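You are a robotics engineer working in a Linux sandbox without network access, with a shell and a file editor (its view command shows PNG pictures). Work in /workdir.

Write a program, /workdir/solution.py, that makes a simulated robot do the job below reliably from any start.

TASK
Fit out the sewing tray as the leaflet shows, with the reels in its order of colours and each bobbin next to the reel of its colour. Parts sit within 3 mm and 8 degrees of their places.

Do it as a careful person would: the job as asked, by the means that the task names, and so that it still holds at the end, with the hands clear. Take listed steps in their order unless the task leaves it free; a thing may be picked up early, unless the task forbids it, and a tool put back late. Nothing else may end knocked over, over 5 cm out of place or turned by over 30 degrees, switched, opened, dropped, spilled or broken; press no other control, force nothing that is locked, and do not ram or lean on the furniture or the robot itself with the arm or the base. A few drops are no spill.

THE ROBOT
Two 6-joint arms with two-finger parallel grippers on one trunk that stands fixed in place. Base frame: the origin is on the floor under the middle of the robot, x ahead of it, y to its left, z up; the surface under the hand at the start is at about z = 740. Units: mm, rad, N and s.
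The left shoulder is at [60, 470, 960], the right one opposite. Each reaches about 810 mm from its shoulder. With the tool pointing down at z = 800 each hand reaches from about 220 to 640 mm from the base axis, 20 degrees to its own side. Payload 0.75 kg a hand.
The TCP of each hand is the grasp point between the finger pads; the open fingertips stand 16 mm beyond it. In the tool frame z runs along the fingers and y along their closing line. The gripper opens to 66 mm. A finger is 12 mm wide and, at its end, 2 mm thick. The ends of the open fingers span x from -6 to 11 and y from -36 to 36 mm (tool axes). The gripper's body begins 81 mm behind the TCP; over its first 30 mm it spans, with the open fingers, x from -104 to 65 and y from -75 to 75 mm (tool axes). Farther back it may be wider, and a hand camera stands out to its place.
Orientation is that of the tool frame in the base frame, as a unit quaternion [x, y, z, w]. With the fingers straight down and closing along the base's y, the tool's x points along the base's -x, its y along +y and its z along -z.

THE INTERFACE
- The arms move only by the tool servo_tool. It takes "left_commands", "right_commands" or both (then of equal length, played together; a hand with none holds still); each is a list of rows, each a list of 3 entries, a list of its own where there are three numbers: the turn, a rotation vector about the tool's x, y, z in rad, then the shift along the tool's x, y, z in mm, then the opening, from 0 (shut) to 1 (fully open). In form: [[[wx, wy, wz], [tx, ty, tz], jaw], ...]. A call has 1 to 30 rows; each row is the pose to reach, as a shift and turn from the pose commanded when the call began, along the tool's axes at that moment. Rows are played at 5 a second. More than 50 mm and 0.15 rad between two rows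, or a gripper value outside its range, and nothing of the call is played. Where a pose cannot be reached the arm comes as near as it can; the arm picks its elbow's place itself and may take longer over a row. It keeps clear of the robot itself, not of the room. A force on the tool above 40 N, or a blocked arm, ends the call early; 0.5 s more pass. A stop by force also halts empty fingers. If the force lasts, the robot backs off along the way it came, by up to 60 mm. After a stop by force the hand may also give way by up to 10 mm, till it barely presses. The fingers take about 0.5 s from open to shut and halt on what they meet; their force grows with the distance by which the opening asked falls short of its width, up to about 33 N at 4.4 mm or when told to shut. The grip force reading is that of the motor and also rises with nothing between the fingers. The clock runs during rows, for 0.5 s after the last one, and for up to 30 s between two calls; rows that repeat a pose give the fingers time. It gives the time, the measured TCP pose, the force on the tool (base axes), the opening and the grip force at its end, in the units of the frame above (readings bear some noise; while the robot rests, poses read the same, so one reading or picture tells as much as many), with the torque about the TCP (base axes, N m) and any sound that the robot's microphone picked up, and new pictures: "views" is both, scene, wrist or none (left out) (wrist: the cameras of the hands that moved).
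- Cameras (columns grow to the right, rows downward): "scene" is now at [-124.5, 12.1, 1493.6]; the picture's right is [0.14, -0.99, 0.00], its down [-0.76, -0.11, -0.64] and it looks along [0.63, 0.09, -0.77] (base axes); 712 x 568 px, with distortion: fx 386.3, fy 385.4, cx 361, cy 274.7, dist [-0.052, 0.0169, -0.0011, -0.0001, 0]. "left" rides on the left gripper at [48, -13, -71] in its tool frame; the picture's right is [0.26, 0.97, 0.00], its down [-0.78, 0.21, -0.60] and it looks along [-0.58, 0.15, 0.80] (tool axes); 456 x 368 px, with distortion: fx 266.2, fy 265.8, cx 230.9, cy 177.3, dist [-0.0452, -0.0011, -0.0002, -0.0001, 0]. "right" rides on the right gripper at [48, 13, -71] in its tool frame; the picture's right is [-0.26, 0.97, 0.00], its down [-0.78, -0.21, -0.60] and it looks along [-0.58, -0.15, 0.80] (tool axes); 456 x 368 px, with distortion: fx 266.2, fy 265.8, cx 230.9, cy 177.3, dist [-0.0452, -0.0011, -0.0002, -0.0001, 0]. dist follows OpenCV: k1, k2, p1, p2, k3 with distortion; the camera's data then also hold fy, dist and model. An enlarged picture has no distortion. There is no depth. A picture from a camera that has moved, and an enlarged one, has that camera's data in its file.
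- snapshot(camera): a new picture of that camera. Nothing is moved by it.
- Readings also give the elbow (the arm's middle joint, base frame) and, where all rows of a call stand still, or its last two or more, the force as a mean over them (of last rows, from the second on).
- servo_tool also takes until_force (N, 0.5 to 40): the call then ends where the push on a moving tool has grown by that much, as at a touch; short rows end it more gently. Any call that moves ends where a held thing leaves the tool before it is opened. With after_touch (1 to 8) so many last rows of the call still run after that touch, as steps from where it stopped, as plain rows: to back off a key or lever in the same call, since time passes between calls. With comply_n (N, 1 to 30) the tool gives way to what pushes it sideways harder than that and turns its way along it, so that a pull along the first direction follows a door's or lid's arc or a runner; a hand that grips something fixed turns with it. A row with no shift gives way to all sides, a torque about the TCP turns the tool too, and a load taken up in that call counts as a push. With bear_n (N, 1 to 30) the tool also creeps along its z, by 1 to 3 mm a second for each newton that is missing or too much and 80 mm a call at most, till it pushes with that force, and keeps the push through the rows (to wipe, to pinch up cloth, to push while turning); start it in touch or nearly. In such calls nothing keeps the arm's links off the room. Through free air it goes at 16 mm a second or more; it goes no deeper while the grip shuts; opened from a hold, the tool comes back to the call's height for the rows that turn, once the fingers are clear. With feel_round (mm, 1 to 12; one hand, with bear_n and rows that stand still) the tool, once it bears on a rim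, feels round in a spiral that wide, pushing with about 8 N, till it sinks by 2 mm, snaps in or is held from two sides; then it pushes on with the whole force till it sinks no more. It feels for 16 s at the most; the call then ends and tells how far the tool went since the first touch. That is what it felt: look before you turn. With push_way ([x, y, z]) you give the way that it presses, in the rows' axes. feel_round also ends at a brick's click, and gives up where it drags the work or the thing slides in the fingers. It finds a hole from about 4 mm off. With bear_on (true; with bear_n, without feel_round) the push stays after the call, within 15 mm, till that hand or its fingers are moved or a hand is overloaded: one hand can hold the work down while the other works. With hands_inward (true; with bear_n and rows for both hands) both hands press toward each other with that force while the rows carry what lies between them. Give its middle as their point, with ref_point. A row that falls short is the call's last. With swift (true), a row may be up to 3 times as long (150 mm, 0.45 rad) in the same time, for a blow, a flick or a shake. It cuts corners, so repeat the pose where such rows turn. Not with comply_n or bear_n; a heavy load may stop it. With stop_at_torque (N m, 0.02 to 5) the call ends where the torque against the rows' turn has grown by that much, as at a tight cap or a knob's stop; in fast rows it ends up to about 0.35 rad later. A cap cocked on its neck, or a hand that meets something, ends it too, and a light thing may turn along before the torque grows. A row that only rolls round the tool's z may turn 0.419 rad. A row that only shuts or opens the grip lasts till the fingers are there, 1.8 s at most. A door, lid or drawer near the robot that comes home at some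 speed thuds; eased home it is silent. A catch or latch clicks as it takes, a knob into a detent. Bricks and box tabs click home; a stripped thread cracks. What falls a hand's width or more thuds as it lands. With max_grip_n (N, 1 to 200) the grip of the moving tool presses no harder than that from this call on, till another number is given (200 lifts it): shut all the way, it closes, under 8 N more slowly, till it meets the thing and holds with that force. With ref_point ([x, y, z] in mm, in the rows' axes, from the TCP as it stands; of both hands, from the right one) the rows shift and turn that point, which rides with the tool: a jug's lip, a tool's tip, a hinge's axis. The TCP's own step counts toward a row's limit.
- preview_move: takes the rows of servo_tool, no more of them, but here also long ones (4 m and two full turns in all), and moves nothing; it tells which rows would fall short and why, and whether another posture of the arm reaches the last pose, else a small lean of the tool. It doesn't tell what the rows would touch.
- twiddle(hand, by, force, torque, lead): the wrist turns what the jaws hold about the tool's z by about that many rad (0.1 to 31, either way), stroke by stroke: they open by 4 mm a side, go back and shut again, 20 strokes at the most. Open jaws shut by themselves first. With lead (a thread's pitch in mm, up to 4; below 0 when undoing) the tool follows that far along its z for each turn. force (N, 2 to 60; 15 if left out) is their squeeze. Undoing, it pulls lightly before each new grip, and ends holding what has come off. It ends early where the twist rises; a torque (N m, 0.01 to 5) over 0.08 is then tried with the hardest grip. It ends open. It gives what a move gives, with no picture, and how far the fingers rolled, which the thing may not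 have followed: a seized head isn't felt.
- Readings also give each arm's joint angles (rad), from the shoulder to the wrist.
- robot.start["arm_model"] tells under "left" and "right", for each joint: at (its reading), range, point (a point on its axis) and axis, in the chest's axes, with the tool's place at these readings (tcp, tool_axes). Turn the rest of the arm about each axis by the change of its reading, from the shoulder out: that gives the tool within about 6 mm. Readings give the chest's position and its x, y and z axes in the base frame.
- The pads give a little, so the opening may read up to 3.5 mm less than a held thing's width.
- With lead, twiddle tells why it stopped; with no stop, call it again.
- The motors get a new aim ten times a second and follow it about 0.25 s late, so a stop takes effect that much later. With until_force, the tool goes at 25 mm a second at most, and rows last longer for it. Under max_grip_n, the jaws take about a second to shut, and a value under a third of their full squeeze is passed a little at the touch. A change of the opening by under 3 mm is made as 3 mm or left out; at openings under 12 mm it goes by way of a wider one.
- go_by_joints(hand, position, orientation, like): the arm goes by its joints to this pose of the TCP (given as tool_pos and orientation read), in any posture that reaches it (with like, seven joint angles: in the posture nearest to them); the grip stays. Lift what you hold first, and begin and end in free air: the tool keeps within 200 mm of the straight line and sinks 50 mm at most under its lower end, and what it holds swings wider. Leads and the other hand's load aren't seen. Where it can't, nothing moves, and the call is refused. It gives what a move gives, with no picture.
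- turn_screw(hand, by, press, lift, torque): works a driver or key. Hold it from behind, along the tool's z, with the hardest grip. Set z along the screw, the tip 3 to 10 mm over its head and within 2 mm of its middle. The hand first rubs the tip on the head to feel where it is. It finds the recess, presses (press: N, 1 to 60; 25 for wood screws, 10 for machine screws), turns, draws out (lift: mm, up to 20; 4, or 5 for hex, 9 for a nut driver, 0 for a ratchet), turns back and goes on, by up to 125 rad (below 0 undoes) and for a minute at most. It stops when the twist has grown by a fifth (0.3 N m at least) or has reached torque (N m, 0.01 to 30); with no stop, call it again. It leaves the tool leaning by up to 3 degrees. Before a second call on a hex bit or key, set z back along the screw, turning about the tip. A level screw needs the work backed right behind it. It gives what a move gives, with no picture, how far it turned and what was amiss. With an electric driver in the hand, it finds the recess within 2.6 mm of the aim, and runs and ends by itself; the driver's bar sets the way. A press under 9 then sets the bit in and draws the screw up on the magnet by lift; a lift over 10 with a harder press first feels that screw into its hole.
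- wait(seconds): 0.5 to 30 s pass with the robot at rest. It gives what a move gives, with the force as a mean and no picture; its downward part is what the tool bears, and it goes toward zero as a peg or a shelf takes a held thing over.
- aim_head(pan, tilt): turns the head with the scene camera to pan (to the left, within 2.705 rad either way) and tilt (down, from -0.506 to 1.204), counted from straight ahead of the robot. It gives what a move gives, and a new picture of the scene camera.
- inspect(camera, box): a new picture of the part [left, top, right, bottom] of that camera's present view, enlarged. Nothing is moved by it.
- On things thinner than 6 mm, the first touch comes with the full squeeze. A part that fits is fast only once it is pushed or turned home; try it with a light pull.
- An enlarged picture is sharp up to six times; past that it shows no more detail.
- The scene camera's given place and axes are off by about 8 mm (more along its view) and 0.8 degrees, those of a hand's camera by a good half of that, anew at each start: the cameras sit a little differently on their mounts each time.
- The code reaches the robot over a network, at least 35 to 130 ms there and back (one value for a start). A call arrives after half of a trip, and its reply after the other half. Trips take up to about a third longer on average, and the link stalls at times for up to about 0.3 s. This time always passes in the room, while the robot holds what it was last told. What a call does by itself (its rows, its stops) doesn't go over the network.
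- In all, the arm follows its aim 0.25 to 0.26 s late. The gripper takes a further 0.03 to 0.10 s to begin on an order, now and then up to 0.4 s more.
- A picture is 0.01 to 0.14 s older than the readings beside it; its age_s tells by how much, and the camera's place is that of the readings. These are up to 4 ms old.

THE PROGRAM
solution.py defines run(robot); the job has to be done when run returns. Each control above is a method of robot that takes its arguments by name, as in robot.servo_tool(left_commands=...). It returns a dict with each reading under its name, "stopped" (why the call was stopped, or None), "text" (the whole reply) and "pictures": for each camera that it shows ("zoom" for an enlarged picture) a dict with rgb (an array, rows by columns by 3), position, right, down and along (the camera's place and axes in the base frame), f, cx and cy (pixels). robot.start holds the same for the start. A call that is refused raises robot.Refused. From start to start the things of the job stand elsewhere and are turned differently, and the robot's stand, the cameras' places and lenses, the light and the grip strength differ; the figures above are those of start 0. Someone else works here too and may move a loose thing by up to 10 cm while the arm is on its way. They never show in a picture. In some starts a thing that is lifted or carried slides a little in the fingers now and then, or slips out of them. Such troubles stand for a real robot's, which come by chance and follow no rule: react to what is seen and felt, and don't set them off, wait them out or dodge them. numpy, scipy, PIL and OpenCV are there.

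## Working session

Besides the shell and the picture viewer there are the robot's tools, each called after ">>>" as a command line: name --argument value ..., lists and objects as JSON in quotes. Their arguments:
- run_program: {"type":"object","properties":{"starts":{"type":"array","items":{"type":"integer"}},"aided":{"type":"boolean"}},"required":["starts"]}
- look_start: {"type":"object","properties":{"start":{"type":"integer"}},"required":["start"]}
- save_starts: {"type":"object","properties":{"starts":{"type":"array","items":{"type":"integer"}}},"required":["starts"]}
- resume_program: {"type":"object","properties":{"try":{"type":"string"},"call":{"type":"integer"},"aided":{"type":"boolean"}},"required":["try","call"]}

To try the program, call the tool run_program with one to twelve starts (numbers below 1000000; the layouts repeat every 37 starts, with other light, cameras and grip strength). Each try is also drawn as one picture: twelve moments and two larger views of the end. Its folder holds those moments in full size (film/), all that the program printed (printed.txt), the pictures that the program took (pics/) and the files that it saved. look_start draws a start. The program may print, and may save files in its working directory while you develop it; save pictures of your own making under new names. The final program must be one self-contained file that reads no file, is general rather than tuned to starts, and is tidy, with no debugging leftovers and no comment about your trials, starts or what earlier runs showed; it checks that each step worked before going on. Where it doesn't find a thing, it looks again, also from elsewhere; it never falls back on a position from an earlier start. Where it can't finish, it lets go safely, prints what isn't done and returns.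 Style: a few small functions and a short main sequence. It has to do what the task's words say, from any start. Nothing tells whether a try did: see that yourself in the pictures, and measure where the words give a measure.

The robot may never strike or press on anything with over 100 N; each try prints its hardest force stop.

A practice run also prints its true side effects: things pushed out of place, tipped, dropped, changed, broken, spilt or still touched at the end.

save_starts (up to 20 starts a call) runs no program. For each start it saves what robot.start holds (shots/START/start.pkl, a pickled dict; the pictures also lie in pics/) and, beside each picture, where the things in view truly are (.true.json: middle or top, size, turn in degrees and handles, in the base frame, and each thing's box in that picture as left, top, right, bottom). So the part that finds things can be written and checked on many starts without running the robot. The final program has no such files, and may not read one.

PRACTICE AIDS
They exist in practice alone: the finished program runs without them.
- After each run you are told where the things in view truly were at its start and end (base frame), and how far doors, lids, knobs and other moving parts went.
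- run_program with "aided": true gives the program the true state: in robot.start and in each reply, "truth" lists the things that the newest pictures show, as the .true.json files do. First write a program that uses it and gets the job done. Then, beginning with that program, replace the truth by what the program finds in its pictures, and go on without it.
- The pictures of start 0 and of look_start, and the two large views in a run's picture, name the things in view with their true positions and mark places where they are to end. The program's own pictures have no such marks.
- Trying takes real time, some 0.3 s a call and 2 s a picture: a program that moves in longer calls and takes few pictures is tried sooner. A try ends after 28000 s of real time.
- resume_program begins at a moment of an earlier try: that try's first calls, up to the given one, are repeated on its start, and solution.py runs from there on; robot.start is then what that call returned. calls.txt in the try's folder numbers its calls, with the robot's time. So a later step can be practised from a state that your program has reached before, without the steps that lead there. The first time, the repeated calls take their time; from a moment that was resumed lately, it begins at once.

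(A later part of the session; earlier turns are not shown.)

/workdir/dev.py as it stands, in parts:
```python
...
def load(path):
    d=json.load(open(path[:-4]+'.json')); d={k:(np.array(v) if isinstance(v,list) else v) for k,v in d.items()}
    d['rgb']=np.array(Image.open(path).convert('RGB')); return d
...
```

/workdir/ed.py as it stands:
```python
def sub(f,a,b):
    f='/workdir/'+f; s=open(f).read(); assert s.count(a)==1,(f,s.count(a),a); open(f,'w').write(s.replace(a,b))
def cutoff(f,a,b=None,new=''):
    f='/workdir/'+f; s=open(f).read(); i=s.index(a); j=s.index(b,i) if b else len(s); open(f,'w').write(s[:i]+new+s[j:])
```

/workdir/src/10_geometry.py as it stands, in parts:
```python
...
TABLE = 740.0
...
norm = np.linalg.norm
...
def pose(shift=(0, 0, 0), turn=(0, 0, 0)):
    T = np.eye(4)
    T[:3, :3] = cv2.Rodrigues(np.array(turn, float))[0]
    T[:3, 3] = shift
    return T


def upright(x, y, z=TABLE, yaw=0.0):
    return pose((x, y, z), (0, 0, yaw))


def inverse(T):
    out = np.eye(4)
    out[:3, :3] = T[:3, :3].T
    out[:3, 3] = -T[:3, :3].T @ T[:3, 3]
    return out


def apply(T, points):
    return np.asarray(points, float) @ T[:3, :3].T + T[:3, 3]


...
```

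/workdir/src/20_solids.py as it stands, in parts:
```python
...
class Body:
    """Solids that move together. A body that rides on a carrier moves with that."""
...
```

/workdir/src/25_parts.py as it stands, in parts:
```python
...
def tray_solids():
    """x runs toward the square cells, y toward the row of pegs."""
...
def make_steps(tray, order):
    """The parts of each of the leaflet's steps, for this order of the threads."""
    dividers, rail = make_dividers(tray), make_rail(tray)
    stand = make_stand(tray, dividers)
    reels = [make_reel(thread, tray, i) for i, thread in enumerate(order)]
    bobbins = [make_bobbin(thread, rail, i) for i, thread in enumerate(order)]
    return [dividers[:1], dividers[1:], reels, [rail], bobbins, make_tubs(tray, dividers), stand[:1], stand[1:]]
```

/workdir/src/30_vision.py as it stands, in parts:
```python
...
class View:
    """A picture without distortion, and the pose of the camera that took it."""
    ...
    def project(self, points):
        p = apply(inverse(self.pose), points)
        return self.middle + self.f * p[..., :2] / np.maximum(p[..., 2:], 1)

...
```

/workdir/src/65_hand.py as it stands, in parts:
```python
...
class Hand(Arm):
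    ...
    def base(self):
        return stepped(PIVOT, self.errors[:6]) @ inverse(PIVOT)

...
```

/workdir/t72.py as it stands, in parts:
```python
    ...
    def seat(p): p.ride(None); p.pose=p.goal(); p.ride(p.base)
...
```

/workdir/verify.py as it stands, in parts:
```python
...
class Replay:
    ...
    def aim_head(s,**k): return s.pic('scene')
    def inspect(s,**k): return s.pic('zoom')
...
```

View /workdir/v/ends.png

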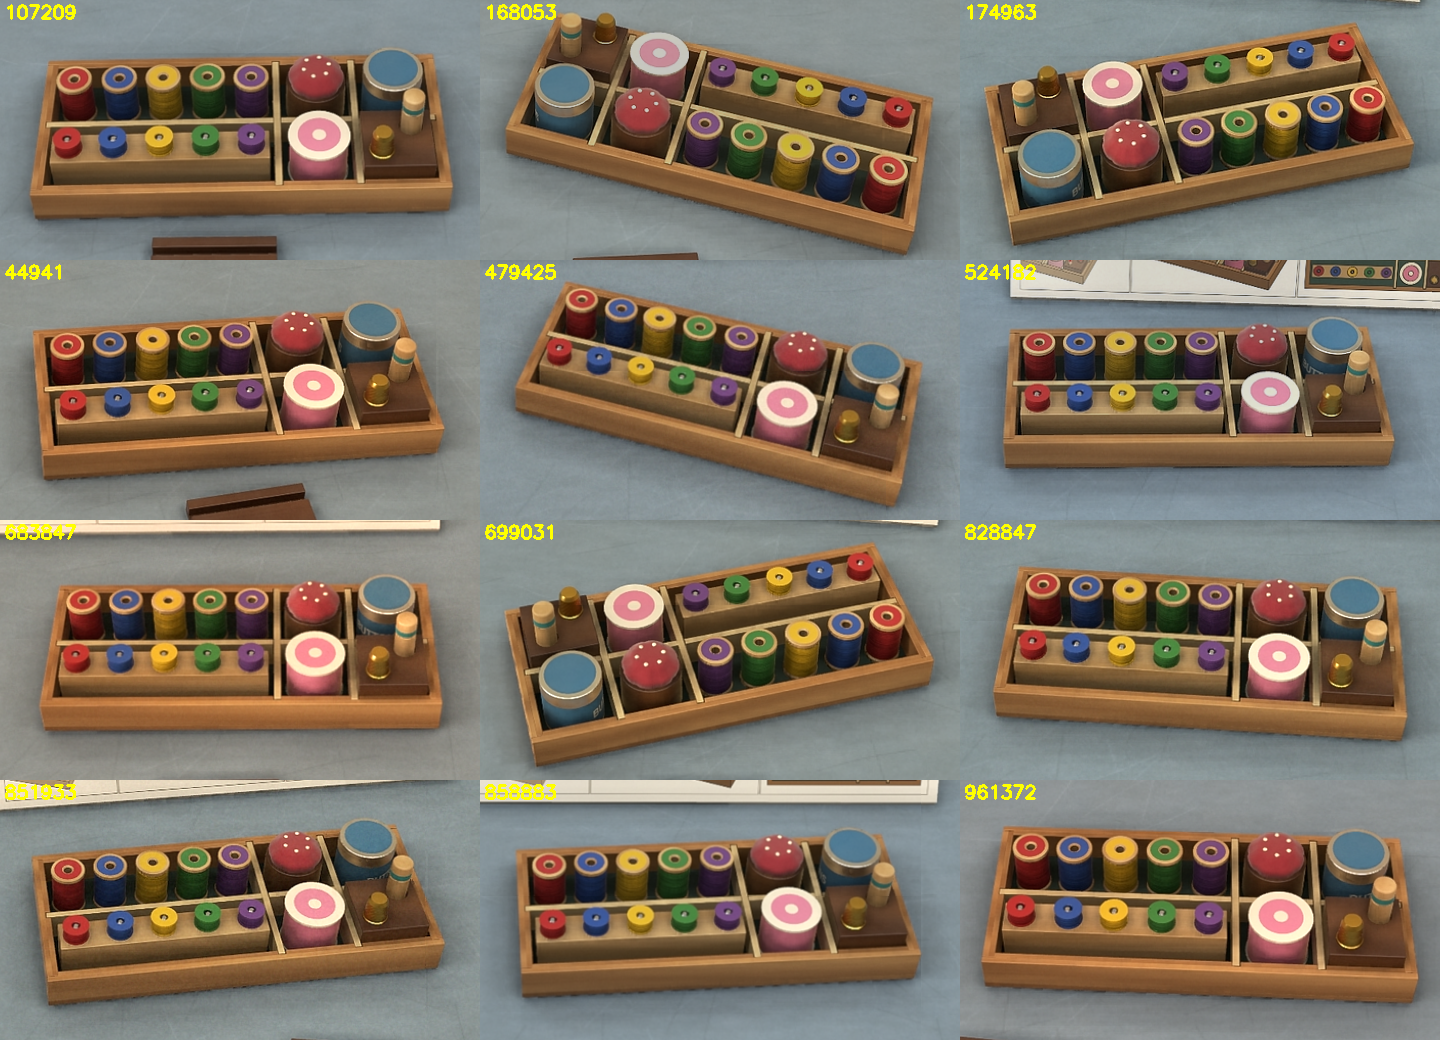

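```bash
cd /workdir && cat > exp/checker.py <<'EOF'
import pickle
import numpy as np


def run(robot):
    seen = list(robot.aim_head(pan=0, tilt=0.8)['truth'])
    wanted = ('canister', 'ribbon', 'block', 'thimble', 'needle')
    missing = lambda: [w for w in wanted if not any(w in t['name'] for t in seen)]
    tray = next(t for t in seen if t['name'] == 'sewing tray')
    first = 1 if tray['yaw'] > 0 else -1
    for sign in (first, -first):
        for pan in np.arange(0.6, 1.8, 0.05):
            if missing():
                seen += robot.aim_head(pan=float(sign * pan), tilt=0.8)['truth']
    pickle.dump(seen, open('endtruth.pkl', 'wb'))
    print('missing', missing())
EOF
cmp solution.py old/final_a.py && cp exp/checker.py solution.py; for d in runs/035_*; do echo -n "${d:5} $(tail -1 $d/calls.txt | cut -d' ' -f1); "; done
```

```text
035_start107209 698; 035_start168053 905; 035_start174963 849; 035_start44941 742; 035_start479425 826; 035_start524182 980; 035_start683847 634; 035_start699031 742; 035_start828847 663; 035_start851933 657; 035_start858883 737; 035_start961372 636; 
```

>>> resume_program --try "035_start851933" --call 657 --aided true

```text
start 851933: the program ran to its end; ended at 1351 s after 51 calls; force stops 0; side effects: none; picture: runs/036_start851933/film.png
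truly, at the start (base frame, mm): sewing tray middle [543.0, -109.0, 761.0], turned -83.0 degrees; long divider middle [406.0, -188.0, 757.0], turned -95.0 degrees; short divider middle [327.0, -181.0, 757.0], turned -95.0 degrees; short divider middle [366.0, -184.0, 757.0], turned -95.0 degrees; bobbin rail middle [322.0, 22.0, 761.0], turned -89.0 degrees; cotton reel middle [563.0, 114.0, 761.0], turned -174.0 degrees; wound bobbin middle [483.0, 82.0, 746.0], turned 91.0 degrees; cotton reel middle [504.0, 212.0, 761.0], turned 88.0 degrees; wound bobbin middle [523.0, 427.0, 746.0], turned -119.0 degrees; cotton reel middle [575.0, 328.0, 761.0], turned -139.0 degrees; wound bobbin middle [352.0, 197.0, 746.0], turned 164.0 degrees; cotton reel middle [654.0, 138.0, 761.0], turned 103.0 degrees; wound bobbin middle [402.0, 79.0, 746.0], turned 34.0 degrees; cotton reel middle [599.0, 181.0, 761.0], turned 58.0 degrees; wound bobbin middle [373.0, 125.0, 746.0], turned -134.0 degrees; pincushion middle [512.0, -405.0, 765.0], turned 86.0 degrees
truly, at the end (base frame, mm): sewing tray middle [544.0, -109.0, 761.0], turned -83.0 degrees; long divider middle [544.0, -109.0, 760.0], turned -83.0 degrees; short divider middle [547.0, -136.0, 760.0], turned 7.0 degrees; bobbin rail middle [507.0, -53.0, 769.0], turned -83.0 degrees; cotton reel middle [559.0, 21.0, 769.0], turned 128.0 degrees; wound bobbin middle [499.0, 15.0, 786.0], turned 36.0 degrees; cotton reel middle [563.0, -13.0, 769.0], turned 110.0 degrees; cotton reel middle [567.0, -47.0, 769.0], turned 125.0 degrees; wound bobbin middle [507.0, -53.0, 786.0], turned 52.0 degrees; cotton reel middle [571.0, -80.0, 769.0], turned 140.0 degrees; wound bobbin middle [511.0, -87.0, 786.0], turned 53.0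 degrees; cotton reel middle [575.0, -113.0, 769.0], turned 68.0 degrees; wound bobbin middle [515.0, -121.0, 786.0], turned -128.0 degrees; button canister middle [588.0, -221.0, 772.0], turned -35.0 degrees; tool block middle [527.0, -228.0, 773.0], turned -83.0 degrees; brass thimble middle [514.0, -216.0, 795.0], turned 90.0 degrees
missing ['block', 'thimble', 'needle']
```

```bash
cd /workdir && wc -l solution.py && python3 - <<'EOF'
import pickle
s=pickle.load(open('runs/036_start851933/endtruth.pkl','rb')); print(len(s), s[0])
out=[];cur=[]
for t in s:
    if t['name']=='sewing tray' and cur: out.append(cur); cur=[]
    cur.append(t['name'])
out.append(cur); print([(len(c),c[-1].split()[-1]) for c in out])
EOF
cat > exp/check_hand.py <<'EOF'
import pickle


def run(robot):
    seen = list(robot.aim_head(pan=0, tilt=0.8)['truth'])
    missing = lambda: [w for w in ('canister', 'ribbon', 'block', 'thimble', 'needle') if not any(w in t['name'] for t in seen)]
    found = next(t for t in seen if t['name'] == 'sewing tray')
    tray = upright(*found['centre'][:2], TABLE, np.radians(found['yaw']))
    view = View(robot.snapshot(camera='scene')['pictures']['scene'])
    for spot in ((122, -25, 55), (60, 0, 45), (117, 30, 50)):
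        c = view.project(apply(tray, spot))
        if missing():
            reply = robot.inspect(camera='scene', box=[int(v) for v in np.r_[c - 22, c + 22]])
            seen += reply.get('truth', [])
            print('zoom', len(reply.get('truth', [])), end='; ')
    side = 'left' if apply(tray, (117, -30, 0))[1] > 0 else 'right'
    for out in (-60, 0, 60, 120):
        if missing():
            spot = apply(tray, (125 + out, -30, 0))
            spot[0] = min(spot[0], 500)
            tool = upright(*spot[:2], TABLE + 130, 0) @ pose(turn=(0, np.pi, 0))
            try:
                robot.go_by_joints(hand=side, position=tool[:3, 3].tolist(), orientation=Rotation.from_matrix(tool[:3, :3]).as_quat().tolist())
            except robot.Refused:
                continue
            reply = robot.snapshot(camera=side)
            seen += reply['truth']
            print('hand', len(reply['truth']), end='; ')
    pickle.dump(seen, open('endtruth.pkl', 'wb'))
    print('missing', missing())
EOF
cat src/10_geometry.py src/20_solids.py src/25_parts.py src/30_vision.py exp/check_hand.py > solution.py; python3 -c "import ast;ast.parse(open('solution.py').read())"
```

```text
16 solution.py
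816 {'name': 'sewing tray', 'centre': [544.0, -109.0, 761.0], 'size': [308.0, 133.0, 42.0], 'yaw': -83.0, 'tilt': 0, 'foot_top_z': [740.0, 782.0]}
[(16, 'pincushion'), (16, 'pincushion'), (16, 'pincushion'), (16, 'pincushion'), (16, 'pincushion'), (16, 'pincushion'), (16, 'pincushion'), (16, 'pincushion'), (16, 'pincushion'), (16, 'pincushion'), (16, 'pincushion'), (16, 'pincushion'), (16, 'pincushion'), (16, 'pincushion'), (16, 'pincushion'), (16, 'pincushion'), (16, 'pincushion'), (16, 'pincushion'), (16, 'canister'), (16, 'canister'), (16, 'roll'), (16, 'roll'), (16, 'roll'), (16, 'roll'), (16, 'roll'), (16, 'roll'), (16, 'pincushion'), (16, 'pincushion'), (16, 'pincushion'), (16, 'pincushion'), (16, 'pincushion'), (16, 'pincushion'), (16, 'pincushion'), (16, 'pincushion'), (16, 'pincushion'), (16, 'pincushion'), (16, 'pincushion'), (16, 'canister'), (16, 'canister'), (16, 'canister'), (16, 'canister'), (16, 'roll'), (16, 'roll'), (16, 'roll'), (16, 'roll'), (16, 'roll'), (16, 'roll'), (16, 'roll'), (16, 'roll'), (16, 'roll'), (16, 'roll')]
```

>>> resume_program --try "035_start851933" --call 657 --aided true

```text
start 851933: the program ran to its end; ended at 1299 s after 13 calls; force stops 0; side effects: none; picture: runs/037_start851933/film.png
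truly, at the start (base frame, mm): sewing tray middle [543.0, -109.0, 761.0], turned -83.0 degrees; long divider middle [406.0, -188.0, 757.0], turned -95.0 degrees; short divider middle [327.0, -181.0, 757.0], turned -95.0 degrees; short divider middle [366.0, -184.0, 757.0], turned -95.0 degrees; bobbin rail middle [322.0, 22.0, 761.0], turned -89.0 degrees; cotton reel middle [563.0, 114.0, 761.0], turned -174.0 degrees; wound bobbin middle [483.0, 82.0, 746.0], turned 91.0 degrees; cotton reel middle [504.0, 212.0, 761.0], turned 88.0 degrees; wound bobbin middle [523.0, 427.0, 746.0], turned -119.0 degrees; cotton reel middle [575.0, 328.0, 761.0], turned -139.0 degrees; wound bobbin middle [352.0, 197.0, 746.0], turned 164.0 degrees; cotton reel middle [654.0, 138.0, 761.0], turned 103.0 degrees; wound bobbin middle [402.0, 79.0, 746.0], turned 34.0 degrees; cotton reel middle [599.0, 181.0, 761.0], turned 58.0 degrees; wound bobbin middle [373.0, 125.0, 746.0], turned -134.0 degrees; pincushion middle [512.0, -405.0, 765.0], turned 86.0 degrees
truly, at the end (base frame, mm): sewing tray middle [544.0, -109.0, 761.0], turned -83.0 degrees; long divider middle [544.0, -109.0, 760.0], turned -83.0 degrees; short divider middle [554.0, -196.0, 760.0], turned 7.0 degrees; short divider middle [547.0, -136.0, 760.0], turned 7.0 degrees; bobbin rail middle [507.0, -53.0, 769.0], turned -83.0 degrees; cotton reel middle [559.0, 21.0, 769.0], turned 128.0 degrees; wound bobbin middle [499.0, 15.0, 786.0], turned 36.0 degrees; cotton reel middle [563.0, -13.0, 769.0], turned 110.0 degrees; wound bobbin middle [503.0, -19.0, 786.0], turned -112.0 degrees; cotton reel middle [567.0, -47.0, 769.0], turned 125.0 degrees; wound bobbin middle [507.0, -53.0, 786.0], turned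 52.0 degrees; cotton reel middle [571.0, -80.0, 769.0], turned 140.0 degrees; wound bobbin middle [511.0, -87.0, 786.0], turned 53.0 degrees; cotton reel middle [575.0, -113.0, 769.0], turned 68.0 degrees; wound bobbin middle [515.0, -121.0, 786.0], turned -128.0 degrees; pincushion middle [580.0, -162.0, 773.0], turned 52.0 degrees
zoom 16; zoom 16; zoom 16; hand 16; hand 16; hand 16; hand 16; missing ['canister', 'ribbon', 'block', 'thimble', 'needle']
```

```bash
cd /workdir && cat > exp/check_hand.py <<'EOF'
import pickle


def run(robot):
    seen = list(robot.aim_head(pan=0, tilt=0.8)['truth'])
    missing = lambda: [w for w in ('canister', 'ribbon', 'block', 'thimble', 'needle') if not any(w in t['name'] for t in seen)]
    found = next(t for t in seen if t['name'] == 'sewing tray')
    tray = upright(*found['centre'][:2], TABLE, np.radians(found['yaw']))
    seen += robot.aim_head(pan=2.6, tilt=0)['truth']
    side = 'left' if found['yaw'] > 0 else 'right'
    for out in (240, 180, 120, 60, 0):
        if missing():
            spot = apply(tray, (125 + out, 0, 0))
            spot[0] = min(spot[0], 500)
            tool = upright(*spot[:2], TABLE + 140, 0) @ pose(turn=(0, np.pi, 0))
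            try:
                robot.go_by_joints(hand=side, position=tool[:3, 3].tolist(), orientation=Rotation.from_matrix(tool[:3, :3]).as_quat().tolist())
            except robot.Refused:
                continue
            reply = robot.snapshot(camera=side)
            seen += reply['truth']
            print(len(reply['truth']), end='; ')
    pickle.dump(seen, open('endtruth.pkl', 'wb'))
    print('missing', missing())
EOF
cat src/10_geometry.py exp/check_hand.py > solution.py; python3 -c "import ast;ast.parse(open('solution.py').read())"
```

```text
(no output)
```

>>> resume_program --try "035_start851933" --call 657 --aided true

```text
start 851933: the program ran to its end; ended at 1300 s after 8 calls; force stops 0; side effects: none; picture: runs/038_start851933/film.png
truly, at the start (base frame, mm): sewing tray middle [543.0, -109.0, 761.0], turned -83.0 degrees; long divider middle [406.0, -188.0, 757.0], turned -95.0 degrees; short divider middle [327.0, -181.0, 757.0], turned -95.0 degrees; short divider middle [366.0, -184.0, 757.0], turned -95.0 degrees; bobbin rail middle [322.0, 22.0, 761.0], turned -89.0 degrees; cotton reel middle [563.0, 114.0, 761.0], turned -174.0 degrees; wound bobbin middle [483.0, 82.0, 746.0], turned 91.0 degrees; cotton reel middle [504.0, 212.0, 761.0], turned 88.0 degrees; wound bobbin middle [523.0, 427.0, 746.0], turned -119.0 degrees; cotton reel middle [575.0, 328.0, 761.0], turned -139.0 degrees; wound bobbin middle [352.0, 197.0, 746.0], turned 164.0 degrees; cotton reel middle [654.0, 138.0, 761.0], turned 103.0 degrees; wound bobbin middle [402.0, 79.0, 746.0], turned 34.0 degrees; cotton reel middle [599.0, 181.0, 761.0], turned 58.0 degrees; wound bobbin middle [373.0, 125.0, 746.0], turned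 -134.0 degrees; pincushion middle [512.0, -405.0, 765.0], turned 86.0 degrees
truly, at the end (base frame, mm): sewing tray middle [544.0, -109.0, 761.0], turned -83.0 degrees; long divider middle [544.0, -109.0, 760.0], turned -83.0 degrees; short divider middle [554.0, -196.0, 760.0], turned 7.0 degrees; pincushion middle [580.0, -162.0, 773.0], turned 52.0 degrees; button canister middle [588.0, -221.0, 772.0], turned -35.0 degrees; ribbon roll middle [521.0, -170.0, 769.0], turned 104.0 degrees; tool block middle [527.0, -228.0, 773.0], turned -83.0 degrees; brass thimble middle [514.0, -216.0, 795.0], turned 90.0 degrees; needle case middle [539.0, -237.0, 789.0], turned -80.0 degrees; divider rest middle [365.0, -184.0, 746.0], turned -96.0 degrees; leaflet middle [792.0, -113.0, 873.0], turned -84.0 degrees
3; 5; 11; missing []
```

>>> resume_program --try "035_start858883" --call 737 --aided true

```text
start 858883: the program ran to its end; ended at 1433 s after 12 calls; force stops 0; side effects: none; picture: runs/039_start858883/film.png
truly, at the start (base frame, mm): sewing tray middle [556.0, -110.0, 761.0], turned -86.0 degrees; long divider middle [382.0, -166.0, 757.0], turned -77.0 degrees; short divider middle [304.0, -184.0, 757.0], turned -77.0 degrees; short divider middle [343.0, -175.0, 757.0], turned -77.0 degrees; bobbin rail middle [322.0, 148.0, 761.0], turned -100.0 degrees; cotton reel middle [397.0, 90.0, 761.0], turned -142.0 degrees; wound bobbin middle [394.0, 162.0, 746.0], turned -89.0 degrees; cotton reel middle [537.0, 85.0, 761.0], turned 19.0 degrees; wound bobbin middle [555.0, 319.0, 746.0], turned -107.0 degrees; cotton reel middle [638.0, 218.0, 761.0], turned -60.0 degrees; wound bobbin middle [474.0, 191.0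, 746.0], turned -14.0 degrees; cotton reel middle [525.0, 142.0, 761.0], turned 78.0 degrees; wound bobbin middle [443.0, 113.0, 746.0], turned -170.0 degrees; cotton reel middle [567.0, 225.0, 761.0], turned -123.0 degrees; wound bobbin middle [385.0, 267.0, 746.0], turned 63.0 degrees; pincushion middle [291.0, -518.0, 765.0], turned -129.0 degrees
truly, at the end (base frame, mm): sewing tray middle [556.0, -108.0, 761.0], turned -86.0 degrees; long divider middle [556.0, -108.0, 760.0], turned -86.0 degrees; short divider middle [561.0, -195.0, 760.0], turned 4.0 degrees; short divider middle [557.0, -136.0, 760.0], turned 4.0 degrees; bobbin rail middle [522.0, -50.0, 769.0], turned -86.0 degrees; cotton reel middle [577.0, 21.0, 769.0], turned -93.0 degrees; wound bobbin middle [517.0, 18.0, 786.0], turned -146.0 degrees; cotton reel middle [580.0, -12.0, 769.0], turned 37.0 degrees; cotton reel middle [582.0, -46.0, 769.0], turned -161.0 degrees; wound bobbin middle [522.0, -50.0, 786.0], turned 5.0 degrees; cotton reel middle [584.0, -80.0, 769.0], turned 7.0 degrees; wound bobbin middle [523.0, -84.0, 786.0], turned -134.0 degrees; cotton reel middle [587.0, -114.0, 769.0], turned -179.0 degrees; wound bobbin middle [526.0, -118.0, 786.0], turned -128.0 degrees; button canister middle [593.0, -223.0, 772.0], turned 157.0 degrees; ribbon roll middle [530.0, -167.0, 769.0], turned -28.0 degrees
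15; 16; 16; 16; 16; missing ['needle']
```

>>> resume_program --try "035_start107209" --call 698 --aided true

```text
start 107209: the program ran to its end; ended at 1450 s after 12 calls; force stops 0; side effects: none; picture: runs/040_start107209/film.png
truly, at the start (base frame, mm): sewing tray middle [491.0, 23.0, 761.0], turned -89.0 degrees; long divider middle [388.0, 43.0, 757.0], turned -90.0 degrees; short divider middle [308.0, 42.0, 757.0], turned -90.0 degrees; short divider middle [348.0, 42.0, 757.0], turned -90.0 degrees; bobbin rail middle [320.0, 357.0, 761.0], turned -106.0 degrees; cotton reel middle [638.0, 391.0, 761.0], turned -61.0 degrees; wound bobbin middle [540.0, 277.0, 746.0], turned -170.0 degrees; cotton reel middle [617.0, 78.0, 761.0], turned 176.0 degrees; wound bobbin middle [489.0, 352.0, 746.0], turned -109.0 degrees; cotton reel middle [704.0, 408.0, 761.0], turned -159.0 degrees; wound bobbin middle [323.0, 225.0, 746.0], turned -20.0 degrees; cotton reel middle [599.0, 187.0, 761.0], turned -56.0 degrees; wound bobbin middle [487.0, 225.0, 746.0], turned 53.0 degrees; cotton reel middle [697.0, 258.0, 761.0], turned 113.0 degrees; wound bobbin middle [425.0, 327.0, 746.0], turned 82.0 degrees; pincushion middle [583.0, -294.0, 765.0], turned 123.0 degrees
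truly, at the end (base frame, mm): sewing tray middle [492.0, 24.0, 761.0], turned -89.0 degrees; long divider middle [492.0, 24.0, 760.0], turned -89.0 degrees; short divider middle [493.0, -63.0, 760.0], turned -179.0 degrees; short divider middle [492.0, -4.0, 760.0], turned -179.0 degrees; bobbin rail middle [461.0, 83.0, 769.0], turned 91.0 degrees; cotton reel middle [520.0, 152.0, 769.0], turned -165.0 degrees; wound bobbin middle [460.0, 151.0, 786.0], turned 103.0 degrees; wound bobbin middle [460.0, 118.0, 786.0], turned 102.0 degrees; cotton reel middle [521.0, 84.0, 769.0], turned 99.0 degrees; wound bobbin middle [461.0, 84.0, 786.0], turned -167.0 degrees; cotton reel middle [522.0, 50.0, 769.0], turned -145.0 degrees; wound bobbin middle [461.0, 50.0, 786.0], turned -50.0 degrees; cotton reel middle [521.0, 16.0, 769.0], turned 56.0 degrees; wound bobbin middle [462.0, 16.0, 786.0], turned -66.0 degrees; pincushion middle [522.0, -34.0, 773.0], turned 106.0 degrees; button canister middle [523.0, -93.0, 772.0], turned 28.0 degrees
16; 16; 16; 16; 16; missing ['ribbon', 'thimble']
```

>>> resume_program --try "035_start168053" --call 905 --aided true

```text
start 168053: the program ran to its end; ended at 1785 s after 10 calls; force stops 0; side effects: none; picture: runs/041_start168053/film.png
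truly, at the start (base frame, mm): sewing tray middle [539.0, -138.0, 761.0], turned 72.0 degrees; long divider middle [389.0, -67.0, 757.0], turned -87.0 degrees; short divider middle [309.0, -71.0, 757.0], turned -87.0 degrees; short divider middle [349.0, -69.0, 757.0], turned -87.0 degrees; bobbin rail middle [307.0, 94.0, 761.0], turned 92.0 degrees; cotton reel middle [363.0, 266.0, 761.0], turned 8.0 degrees; wound bobbin middle [474.0, 60.0, 746.0], turned 90.0 degrees; cotton reel middle [534.0, 138.0, 761.0], turned 178.0 degrees; wound bobbin middle [331.0, 221.0, 746.0], turned -23.0 degrees; cotton reel middle [515.0, 267.0, 761.0], turned -33.0 degrees; wound bobbin middle [409.0, 135.0, 746.0], turned 36.0 degrees; cotton reel middle [604.0, 155.0, 761.0], turned -35.0 degrees; wound bobbin middle [552.0, 78.0, 746.0], turned -133.0 degrees; cotton reel middle [577.0, 259.0, 761.0], turned -106.0 degrees; wound bobbin middle [420.0, 318.0, 746.0], turned 158.0 degrees; pincushion middle [605.0, -500.0, 765.0], turned -72.0 degrees
truly, at the end (base frame, mm): sewing tray middle [516.0, -140.0, 761.0], turned 72.0 degrees; long divider middle [516.0, -140.0, 760.0], turned 72.0 degrees; short divider middle [543.0, -57.0, 760.0], turned -18.0 degrees; bobbin rail middle [526.0, -206.0, 769.0], turned 72.0 degrees; cotton reel middle [448.0, -252.0, 769.0], turned -9.0 degrees; wound bobbin middle [504.0, -270.0, 786.0], turned 146.0 degrees; wound bobbin middle [515.0, -238.0, 786.0], turned 80.0 degrees; button canister middle [525.0, -18.0, 772.0], turned 153.0 degrees; tool block middle [580.0, -38.0, 773.0], turned 71.0 degrees; leaflet middle [799.0, -140.0, 873.0], turned -90.0 degrees
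11; 12; 13; missing ['needle']
```

>>> resume_program --try "035_start174963" --call 849 --aided true

```text
start 174963: the program ran to its end; ended at 1811 s after 4 calls; force stops 0; side effects: none; picture: runs/042_start174963/film.png
truly, at the start (base frame, mm): sewing tray middle [509.0, -22.0, 761.0], turned 103.0 degrees; long divider middle [376.0, -13.0, 757.0], turned -92.0 degrees; short divider middle [296.0, -11.0, 757.0], turned -92.0 degrees; short divider middle [336.0, -12.0, 757.0], turned -92.0 degrees; bobbin rail middle [372.0, 330.0, 761.0], turned 166.0 degrees; cotton reel middle [501.0, 368.0, 761.0], turned -81.0 degrees; wound bobbin middle [304.0, 94.0, 746.0], turned 119.0 degrees; cotton reel middle [623.0, 184.0, 761.0], turned -160.0 degrees; wound bobbin middle [435.0, 428.0, 746.0], turned 57.0 degrees; cotton reel middle [682.0, 319.0, 761.0], turned -13.0 degrees; wound bobbin middle [371.0, 204.0, 746.0], turned -152.0 degrees; cotton reel middle [533.0, 188.0, 761.0], turned 61.0 degrees; wound bobbin middle [318.0, 151.0, 746.0], turned 73.0 degrees; cotton reel middle [568.0, 251.0, 761.0], turned 162.0 degrees; wound bobbin middle [281.0, 195.0, 746.0], turned 17.0 degrees; pincushion middle [496.0, -540.0, 765.0], turned 142.0 degrees
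truly, at the end (base frame, mm): sewing tray middle [509.0, -21.0, 761.0], turned 103.0 degrees
14; missing []
```

```bash
cd /workdir && python3 - <<'EOF'
from ed import *
sub('exp/check_hand.py','(240, 180, 120, 60, 0)','(0, -40, 25, -70)')
sub('exp/check_hand.py','min(spot[0], 500)','min(spot[0], 530)')
sub('exp/check_hand.py',"TABLE + 140, 0)","TABLE + 140, np.radians(found['yaw']))")
sub('exp/check_hand.py',"""    pickle.dump(""","""    pickle.dump(""")
EOF
cat src/10_geometry.py exp/check_hand.py > solution.py
cat > truths.py <<'EOF'
"""true offsets of all parts from their seats, from the endtruth.pkl of resumed tries; truths.py first_run last_run"""
from core import *
import sys,glob,collections
S=collections.defaultdict(list)
for f in sorted(glob.glob('runs/*/endtruth.pkl')):
    if int(sys.argv[1])<=int(f[5:8])<=int(sys.argv[2]): S[f.split('start')[1].split('/')[0]]+=pickle.load(open(f,'rb'))
tray=Body('tray',tray_solids(),np.eye(4)); parts=sum(make_steps(tray,THREADS),[]); ALL=collections.defaultdict(list)
for start,seen in S.items():
    t=[t for t in seen if t['name']=='sewing tray'][0]; T=upright(*t['centre'][:2],740,np.radians(t['yaw']))
    def match(T):
        M={}
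        for p in parts:
            want=(p.seat if p.base is tray else p.base.seat@p.seat)[:2,3]; c=[(apply(inverse(T),t['centre'])[:2]-want,want,t) for t in seen if p.name.split()[-1] in t['name'] and 'rest' not in t['name']]
            if c: M[p]=min(c,key=lambda x:norm(x[0]))
        return M
    # refine the whole-degree turn of the tray (by at most half a degree) from the parts that fit snugly
    rows=[(d,w) for p,(d,w,_) in match(T).items() if p.play<1 and p.base is tray and norm(d)<5]
    turn=np.clip(sum(w[0]*d[1]-w[1]*d[0] for d,w in rows)/sum(w@w for d,w in rows),-0.0087,0.0087); M=match(T@upright(0,0,0,turn))
    snug=max(norm(M[p][0]) for p in parts[:14] if p in M); tilt=max(t['tilt'] for _,_,t in M.values()); b=parts[-3]
    for p in parts[-6:]:
        if p in M: ALL[p.name].append(M[p][0])
    print(start.rjust(6),'snug<=%.1f'%snug,' '.join('%s %s'%(p.name[:4],'%.1f'%norm(M[p][0]) if p in M else '?') for p in parts[-6:]),'| on block',' '.join('%.1f'%norm(M[p][0]-M[b][0]) if p in M and b in M else '?' for p in parts[-2:]),'| tilt<=%d'%tilt,'z',[int(M[p][2]['centre'][2]) for p in parts[-2:] if p in M])
for k,v in ALL.items(): print(k,len(v),'mean',np.mean(v,0).round(1),'sd',np.std(v,0).round(1))
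EOF
export OMP_NUM_THREADS=1; python3 truths.py 36 99
```

```text
851933 snug<=1.1 pinc 0.8 cani 1.3 ribb 0.4 bloc 1.5 thim 2.7 need 2.1 | on block 1.5 0.7 | tilt<=0 z [795, 789]
858883 snug<=1.3 pinc 0.4 cani 0.9 ribb 0.4 bloc 1.0 thim 2.1 need ? | on block 1.1 ? | tilt<=0 z [795]
107209 snug<=1.2 pinc 1.3 cani 0.8 ribb ? bloc 1.0 thim ? need 1.3 | on block ? 0.8 | tilt<=0 z [789]
168053 snug<=1.4 pinc 1.1 cani 1.2 ribb 0.9 bloc 1.3 thim 1.4 need ? | on block 1.2 ? | tilt<=0 z [795]
174963 snug<=1.3 pinc 1.8 cani 0.5 ribb 0.3 bloc 1.5 thim 1.3 need 2.0 | on block 1.0 0.7 | tilt<=0 z [795, 789]
pincushion 5 mean [-0.4 -0.6] sd [0.8 0.5]
canister 5 mean [-0.1 -0.2] sd [0.7 0.6]
ribbon 4 mean [ 0.2 -0.1] sd [0.5 0.2]
block 5 mean [-0.8  0.5] sd [0.4 0.7]
thimble 4 mean [-0.8  1. ] sd [1.3 0.8]
needle case 3 mean [-1.2  0.6] sd [0.5 1.1]
```

>>> resume_program --try "035_start168053" --call 905 --aided true

```text
start 168053: the program ran to its end; ended at 1781 s after 6 calls; force stops 0; side effects: none; picture: runs/043_start168053/film.png
truly, at the start (base frame, mm): sewing tray middle [539.0, -138.0, 761.0], turned 72.0 degrees; long divider middle [389.0, -67.0, 757.0], turned -87.0 degrees; short divider middle [309.0, -71.0, 757.0], turned -87.0 degrees; short divider middle [349.0, -69.0, 757.0], turned -87.0 degrees; bobbin rail middle [307.0, 94.0, 761.0], turned 92.0 degrees; cotton reel middle [363.0, 266.0, 761.0], turned 8.0 degrees; wound bobbin middle [474.0, 60.0, 746.0], turned 90.0 degrees; cotton reel middle [534.0, 138.0, 761.0], turned 178.0 degrees; wound bobbin middle [331.0, 221.0, 746.0], turned -23.0 degrees; cotton reel middle [515.0, 267.0, 761.0], turned -33.0 degrees; wound bobbin middle [409.0, 135.0, 746.0], turned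 36.0 degrees; cotton reel middle [604.0, 155.0, 761.0], turned -35.0 degrees; wound bobbin middle [552.0, 78.0, 746.0], turned -133.0 degrees; cotton reel middle [577.0, 259.0, 761.0], turned -106.0 degrees; wound bobbin middle [420.0, 318.0, 746.0], turned 158.0 degrees; pincushion middle [605.0, -500.0, 765.0], turned -72.0 degrees
truly, at the end (base frame, mm): sewing tray middle [516.0, -140.0, 761.0], turned 72.0 degrees; long divider middle [516.0, -140.0, 760.0], turned 72.0 degrees; bobbin rail middle [526.0, -206.0, 769.0], turned 72.0 degrees; cotton reel middle [448.0, -252.0, 769.0], turned -9.0 degrees; wound bobbin middle [504.0, -270.0, 786.0], turned 146.0 degrees; wound bobbin middle [515.0, -238.0, 786.0], turned 80.0 degrees
missing ['canister', 'ribbon', 'block', 'thimble', 'needle']
```

>>> resume_program --try "035_start107209" --call 698 --aided true

```text
start 107209: the program ran to its end; ended at 1447 s after 4 calls; force stops 0; side effects: none; picture: runs/044_start107209/film.png
truly, at the start (base frame, mm): sewing tray middle [491.0, 23.0, 761.0], turned -89.0 degrees; long divider middle [388.0, 43.0, 757.0], turned -90.0 degrees; short divider middle [308.0, 42.0, 757.0], turned -90.0 degrees; short divider middle [348.0, 42.0, 757.0], turned -90.0 degrees; bobbin rail middle [320.0, 357.0, 761.0], turned -106.0 degrees; cotton reel middle [638.0, 391.0, 761.0], turned -61.0 degrees; wound bobbin middle [540.0, 277.0, 746.0], turned -170.0 degrees; cotton reel middle [617.0, 78.0, 761.0], turned 176.0 degrees; wound bobbin middle [489.0, 352.0, 746.0], turned -109.0 degrees; cotton reel middle [704.0, 408.0, 761.0], turned -159.0 degrees; wound bobbin middle [323.0, 225.0, 746.0], turned -20.0 degrees; cotton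 reel middle [599.0, 187.0, 761.0], turned -56.0 degrees; wound bobbin middle [487.0, 225.0, 746.0], turned 53.0 degrees; cotton reel middle [697.0, 258.0, 761.0], turned 113.0 degrees; wound bobbin middle [425.0, 327.0, 746.0], turned 82.0 degrees; pincushion middle [583.0, -294.0, 765.0], turned 123.0 degrees
truly, at the end (base frame, mm): sewing tray middle [492.0, 24.0, 761.0], turned -89.0 degrees; long divider middle [492.0, 24.0, 760.0], turned -89.0 degrees; short divider middle [493.0, -63.0, 760.0], turned -179.0 degrees; button canister middle [523.0, -93.0, 772.0], turned 28.0 degrees; ribbon roll middle [463.0, -34.0, 769.0], turned -39.0 degrees; tool block middle [464.0, -93.0, 773.0], turned -89.0 degrees; brass thimble middle [453.0, -80.0, 795.0], turned 169.0 degrees; needle case middle [476.0, -104.0, 789.0], turned 57.0 degrees
8; missing []
```

```bash
cd /workdir && cat > exp/check_hand.py <<'EOF'
import pickle


def run(robot):
    seen = list(robot.aim_head(pan=0, tilt=0.8)['truth'])
    missing = lambda: [w for w in ('canister', 'ribbon', 'block', 'thimble', 'needle') if not any(w in t['name'] for t in seen)]
    found = next(t for t in seen if t['name'] == 'sewing tray')
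    tray = upright(*found['centre'][:2], TABLE, np.radians(found['yaw']))
    seen += robot.aim_head(pan=2.6, tilt=0)['truth']
    for side in ('left', 'right') if found['yaw'] > 0 else ('right', 'left'):
        first, moved = robot.start, False
        for share, out, x in itertools.product((1, 0.6), (0, -40, 30), (530, 440, 380)):
            if missing():
                spot = apply(tray, (125 + out, 0, 0))
                tool = upright(min(spot[0], x), spot[1], TABLE + 140, share * np.radians(found['yaw'])) @ pose(turn=(0, np.pi, 0))
                try:
                    robot.go_by_joints(hand=side, position=tool[:3, 3].tolist(), orientation=Rotation.from_matrix(tool[:3, :3]).as_quat().tolist())
                except robot.Refused:
                    continue
                seen += robot.snapshot(camera=side)['truth']
                moved = True
        if moved and missing():
            robot.go_by_joints(hand=side, position=first[side + '_tool_pos'], orientation=first[side + '_orientation'])
    pickle.dump(seen, open('endtruth.pkl', 'wb'))
    print('missing', missing())
EOF
cat src/10_geometry.py exp/check_hand.py > solution.py; python3 -c "import ast;ast.parse(open('solution.py').read())"
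```

```text
(no output)
```

>>> resume_program --try "035_start168053" --call 905 --aided true

```text
start 168053: the program ran to its end; ended at 1792 s after 28 calls; force stops 0; side effects: none; picture: runs/045_start168053/film.png
truly, at the start (base frame, mm): sewing tray middle [539.0, -138.0, 761.0], turned 72.0 degrees; long divider middle [389.0, -67.0, 757.0], turned -87.0 degrees; short divider middle [309.0, -71.0, 757.0], turned -87.0 degrees; short divider middle [349.0, -69.0, 757.0], turned -87.0 degrees; bobbin rail middle [307.0, 94.0, 761.0], turned 92.0 degrees; cotton reel middle [363.0, 266.0, 761.0], turned 8.0 degrees; wound bobbin middle [474.0, 60.0, 746.0], turned 90.0 degrees; cotton reel middle [534.0, 138.0, 761.0], turned 178.0 degrees; wound bobbin middle [331.0, 221.0, 746.0], turned -23.0 degrees; cotton reel middle [515.0, 267.0, 761.0], turned -33.0 degrees; wound bobbin middle [409.0, 135.0, 746.0], turned 36.0 degrees; cotton reel middle [604.0, 155.0, 761.0], turned -35.0 degrees; wound bobbin middle [552.0, 78.0, 746.0], turned -133.0 degrees; cotton reel middle [577.0, 259.0, 761.0], turned -106.0 degrees; wound bobbin middle [420.0, 318.0, 746.0], turned 158.0 degrees; pincushion middle [605.0, -500.0, 765.0], turned -72.0 degrees
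truly, at the end (base frame, mm): sewing tray middle [516.0, -140.0, 761.0], turned 72.0 degrees; long divider middle [516.0, -140.0, 760.0], turned 72.0 degrees; short divider middle [543.0, -57.0, 760.0], turned -18.0 degrees; short divider middle [525.0, -113.0, 760.0], turned 162.0 degrees; bobbin rail middle [526.0, -206.0, 769.0], turned 72.0 degrees; cotton reel middle [448.0, -252.0, 769.0], turned -9.0 degrees; wound bobbin middle [504.0, -270.0, 786.0], turned 146.0 degrees; cotton reel middle [491.0, -123.0, 769.0], turned -109.0 degrees; pincushion middle [506.0, -77.0, 773.0], turned -48.0 degrees; button canister middle [525.0, -18.0, 772.0], turned 153.0 degrees; ribbon roll middle [563.0, -94.0, 769.0], turned -34.0 degrees; tool block middle [580.0, -38.0, 773.0], turned 71.0 degrees; brass thimble middle [588.0, -52.0, 795.0], turned -173.0 degrees; needle case middle [573.0, -24.0, 789.0], turned -76.0 degrees; divider rest middle [347.0, -70.0, 746.0], turned -87.0 degrees; leaflet middle [799.0, -140.0, 873.0], turned -90.0 degrees
missing []
```

>>> resume_program --try "035_start858883" --call 737 --aided true

```text
start 858883: the program ran to its end; ended at 1429 s after 4 calls; force stops 0; side effects: none; picture: runs/046_start858883/film.png
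truly, at the start (base frame, mm): sewing tray middle [556.0, -110.0, 761.0], turned -86.0 degrees; long divider middle [382.0, -166.0, 757.0], turned -77.0 degrees; short divider middle [304.0, -184.0, 757.0], turned -77.0 degrees; short divider middle [343.0, -175.0, 757.0], turned -77.0 degrees; bobbin rail middle [322.0, 148.0, 761.0], turned -100.0 degrees; cotton reel middle [397.0, 90.0, 761.0], turned -142.0 degrees; wound bobbin middle [394.0, 162.0, 746.0], turned -89.0 degrees; cotton reel middle [537.0, 85.0, 761.0], turned 19.0 degrees; wound bobbin middle [555.0, 319.0, 746.0], turned -107.0 degrees; cotton reel middle [638.0, 218.0, 761.0], turned -60.0 degrees; wound bobbin middle [474.0, 191.0, 746.0], turned -14.0 degrees; cotton reel middle [525.0, 142.0, 761.0], turned 78.0 degrees; wound bobbin middle [443.0, 113.0, 746.0], turned -170.0 degrees; cotton reel middle [567.0, 225.0, 761.0], turned -123.0 degrees; wound bobbin middle [385.0, 267.0, 746.0], turned 63.0 degrees; pincushion middle [291.0, -518.0, 765.0], turned -129.0 degrees
truly, at the end (base frame, mm): sewing tray middle [556.0, -108.0, 761.0], turned -86.0 degrees; long divider middle [556.0, -108.0, 760.0], turned -86.0 degrees; short divider middle [561.0, -195.0, 760.0], turned 4.0 degrees; button canister middle [593.0, -223.0, 772.0], turned 157.0 degrees; ribbon roll middle [530.0, -167.0, 769.0], turned -28.0 degrees; tool block middle [535.0, -227.0, 773.0], turned -86.0 degrees; brass thimble middle [523.0, -215.0, 795.0], turned -78.0 degrees; needle case middle [546.0, -237.0, 789.0], turned -118.0 degrees; divider rest middle [342.0, -176.0, 746.0], turned -77.0 degrees; leaflet middle [796.0, -113.0, 873.0], turned -90.0 degrees
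missing []
```

>>> resume_program --try "035_start961372" --call 636 --aided true

```text
start 961372: the program ran to its end; ended at 1201 s after 57 calls; force stops 0; side effects: none; picture: runs/047_start961372/film.png
truly, at the start (base frame, mm): sewing tray middle [485.0, -60.0, 761.0], turned -94.0 degrees; long divider middle [365.0, 69.0, 757.0], turned -97.0 degrees; short divider middle [285.0, 79.0, 757.0], turned -97.0 degrees; short divider middle [325.0, 74.0, 757.0], turned -97.0 degrees; bobbin rail middle [451.0, 510.0, 761.0], turned 21.0 degrees; cotton reel middle [474.0, 290.0, 761.0], turned -95.0 degrees; wound bobbin middle [505.0, 152.0, 746.0], turned 59.0 degrees; cotton reel middle [621.0, 173.0, 761.0], turned -4.0 degrees; wound bobbin middle [427.0, 347.0, 746.0], turned 100.0 degrees; cotton reel middle [547.0, 345.0, 761.0], turned -10.0 degrees; wound bobbin middle [308.0, 272.0, 746.0], turned 133.0 degrees; cotton reel middle [568.0, 192.0, 761.0], turned -177.0 degrees; wound bobbin middle [433.0, 148.0, 746.0], turned -153.0 degrees; cotton reel middle [664.0, 232.0, 761.0], turned 172.0 degrees; wound bobbin middle [305.0, 345.0, 746.0], turned 124.0 degrees; pincushion middle [630.0, -87.0, 765.0], turned -100.0 degrees
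truly, at the end (base frame, mm): sewing tray middle [488.0, -60.0, 761.0], turned -94.0 degrees; long divider middle [487.0, -59.0, 760.0], turned -94.0 degrees; short divider middle [482.0, -147.0, 760.0], turned 176.0 degrees; short divider middle [486.0, -87.0, 760.0], turned 176.0 degrees; bobbin rail middle [461.0, 2.0, 769.0], turned 86.0 degrees; cotton reel middle [525.0, 65.0, 769.0], turned -83.0 degrees; wound bobbin middle [466.0, 70.0, 786.0], turned 100.0 degrees; cotton reel middle [523.0, 32.0, 769.0], turned -105.0 degrees; wound bobbin middle [463.0, 36.0, 786.0], turned -25.0 degrees; cotton reel middle [522.0, -2.0, 769.0], turned -134.0 degrees; wound bobbin middle [461.0, 3.0, 786.0], turned -66.0 degrees; cotton reel middle [520.0, -36.0, 769.0], turned 89.0 degrees; wound bobbin middle [459.0, -32.0, 786.0], turned 158.0 degrees; cotton reel middle [518.0, -70.0, 769.0], turned 137.0 degrees; wound bobbin middle [457.0, -65.0, 786.0], turned -135.0 degrees; ribbon roll middle [454.0, -116.0, 769.0], turned -31.0 degrees
missing ['block', 'thimble', 'needle']
```

>>> resume_program --try "035_start683847" --call 634 --aided true

```text
start 683847: the program ran to its end; ended at 1234 s after 53 calls; force stops 0; side effects: none; picture: runs/048_start683847/film.png
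truly, at the start (base frame, mm): sewing tray middle [563.0, 37.0, 761.0], turned -90.0 degrees; long divider middle [430.0, 50.0, 757.0], turned -90.0 degrees; short divider middle [350.0, 50.0, 757.0], turned -90.0 degrees; short divider middle [390.0, 50.0, 757.0], turned -90.0 degrees; bobbin rail middle [371.0, 300.0, 761.0], turned -87.0 degrees; cotton reel middle [538.0, 421.0, 761.0], turned 55.0 degrees; wound bobbin middle [546.0, 355.0, 746.0], turned 6.0 degrees; cotton reel middle [672.0, 245.0, 761.0], turned 25.0 degrees; wound bobbin middle [568.0, 473.0, 746.0], turned -176.0 degrees; cotton reel middle [685.0, 457.0, 761.0], turned 76.0 degrees; wound bobbin middle [481.0, 345.0, 746.0], turned 104.0 degrees; cotton reel middle [611.0, 271.0, 761.0], turned -45.0 degrees; wound bobbin middle [558.0, 270.0, 746.0], turned 76.0 degrees; cotton reel middle [619.0, 352.0, 761.0], turned 23.0 degrees; wound bobbin middle [506.0, 276.0, 746.0], turned -124.0 degrees; pincushion middle [684.0, 90.0, 765.0], turned -10.0 degrees
truly, at the end (base frame, mm): sewing tray middle [566.0, 35.0, 761.0], turned -90.0 degrees; long divider middle [565.0, 35.0, 760.0], turned -90.0 degrees; short divider middle [565.0, -52.0, 760.0], turned -180.0 degrees; short divider middle [566.0, 7.0, 760.0], turned 0.0 degrees; bobbin rail middle [535.0, 95.0, 769.0], turned 90.0 degrees; cotton reel middle [596.0, 164.0, 769.0], turned -80.0 degrees; wound bobbin middle [535.0, 163.0, 786.0], turned 65.0 degrees; cotton reel middle [595.0, 129.0, 769.0], turned -60.0 degrees; cotton reel middle [595.0, 95.0, 769.0], turned 2.0 degrees; wound bobbin middle [536.0, 95.0, 786.0], turned -1.0 degrees; cotton reel middle [595.0, 62.0, 769.0], turned -59.0 degrees; wound bobbin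 middle [535.0, 62.0, 786.0], turned 1.0 degrees; cotton reel middle [595.0, 28.0, 769.0], turned -67.0 degrees; wound bobbin middle [536.0, 28.0, 786.0], turned 132.0 degrees; pincushion middle [595.0, -22.0, 773.0], turned -105.0 degrees; needle case middle [546.0, -92.0, 789.0], turned 167.0 degrees
missing ['thimble']
```

>>> resume_program --try "035_start828847" --call 663 --aided true

```text
start 828847: the program ran to its end; ended at 1297 s after 20 calls; force stops 0; side effects: none; picture: runs/049_start828847/film.png
truly, at the start (base frame, mm): sewing tray middle [527.0, -26.0, 761.0], turned -93.0 degrees; long divider middle [373.0, 81.0, 757.0], turned -88.0 degrees; short divider middle [293.0, 78.0, 757.0], turned -88.0 degrees; short divider middle [333.0, 79.0, 757.0], turned -88.0 degrees; bobbin rail middle [332.0, 417.0, 761.0], turned -78.0 degrees; cotton reel middle [496.0, 346.0, 761.0], turned 146.0 degrees; wound bobbin middle [443.0, 171.0, 746.0], turned -29.0 degrees; cotton reel middle [605.0, 201.0, 761.0], turned -68.0 degrees; wound bobbin middle [597.0, 385.0, 746.0], turned -16.0 degrees; cotton reel middle [597.0, 436.0, 761.0], turned -150.0 degrees; wound bobbin middle [446.0, 219.0, 746.0], turned 18.0 degrees; cotton reel middle [567.0, 289.0, 761.0], turned -61.0 degrees; wound bobbin middle [504.0, 196.0, 746.0], turned 13.0 degrees; cotton reel middle [671.0, 327.0, 761.0], turned -75.0 degrees; wound bobbin middle [298.0, 226.0, 746.0], turned -26.0 degrees; pincushion middle [389.0, -280.0, 765.0], turned -22.0 degrees
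truly, at the end (base frame, mm): sewing tray middle [528.0, -26.0, 761.0], turned -93.0 degrees; long divider middle [528.0, -26.0, 760.0], turned -93.0 degrees; short divider middle [527.0, -53.0, 760.0], turned 177.0 degrees; bobbin rail middle [501.0, 36.0, 769.0], turned 87.0 degrees; cotton reel middle [565.0, 100.0, 769.0], turned 159.0 degrees; wound bobbin middle [505.0, 103.0, 786.0], turned 56.0 degrees; cotton reel middle [563.0, 66.0, 769.0], turned -147.0 degrees; wound bobbin middle [503.0, 70.0, 786.0], turned -94.0 degrees; cotton reel middle [561.0, 32.0, 769.0], turned 88.0 degrees; wound bobbin middle [500.0, 36.0, 786.0], turned -77.0 degrees; cotton reel middle [559.0, -2.0, 769.0], turned -170.0 degrees; wound bobbin middle [499.0, 2.0, 786.0], turned -66.0 degrees; cotton reel middle [557.0, -36.0, 769.0], turned 147.0 degrees; wound bobbin middle [497.0, -32.0, 786.0], turned 61.0 degrees; tool block middle [491.0, -141.0, 773.0], turned -93.0 degrees; needle case middle [501.0, -153.0, 789.0], turned -161.0 degrees
missing []
```

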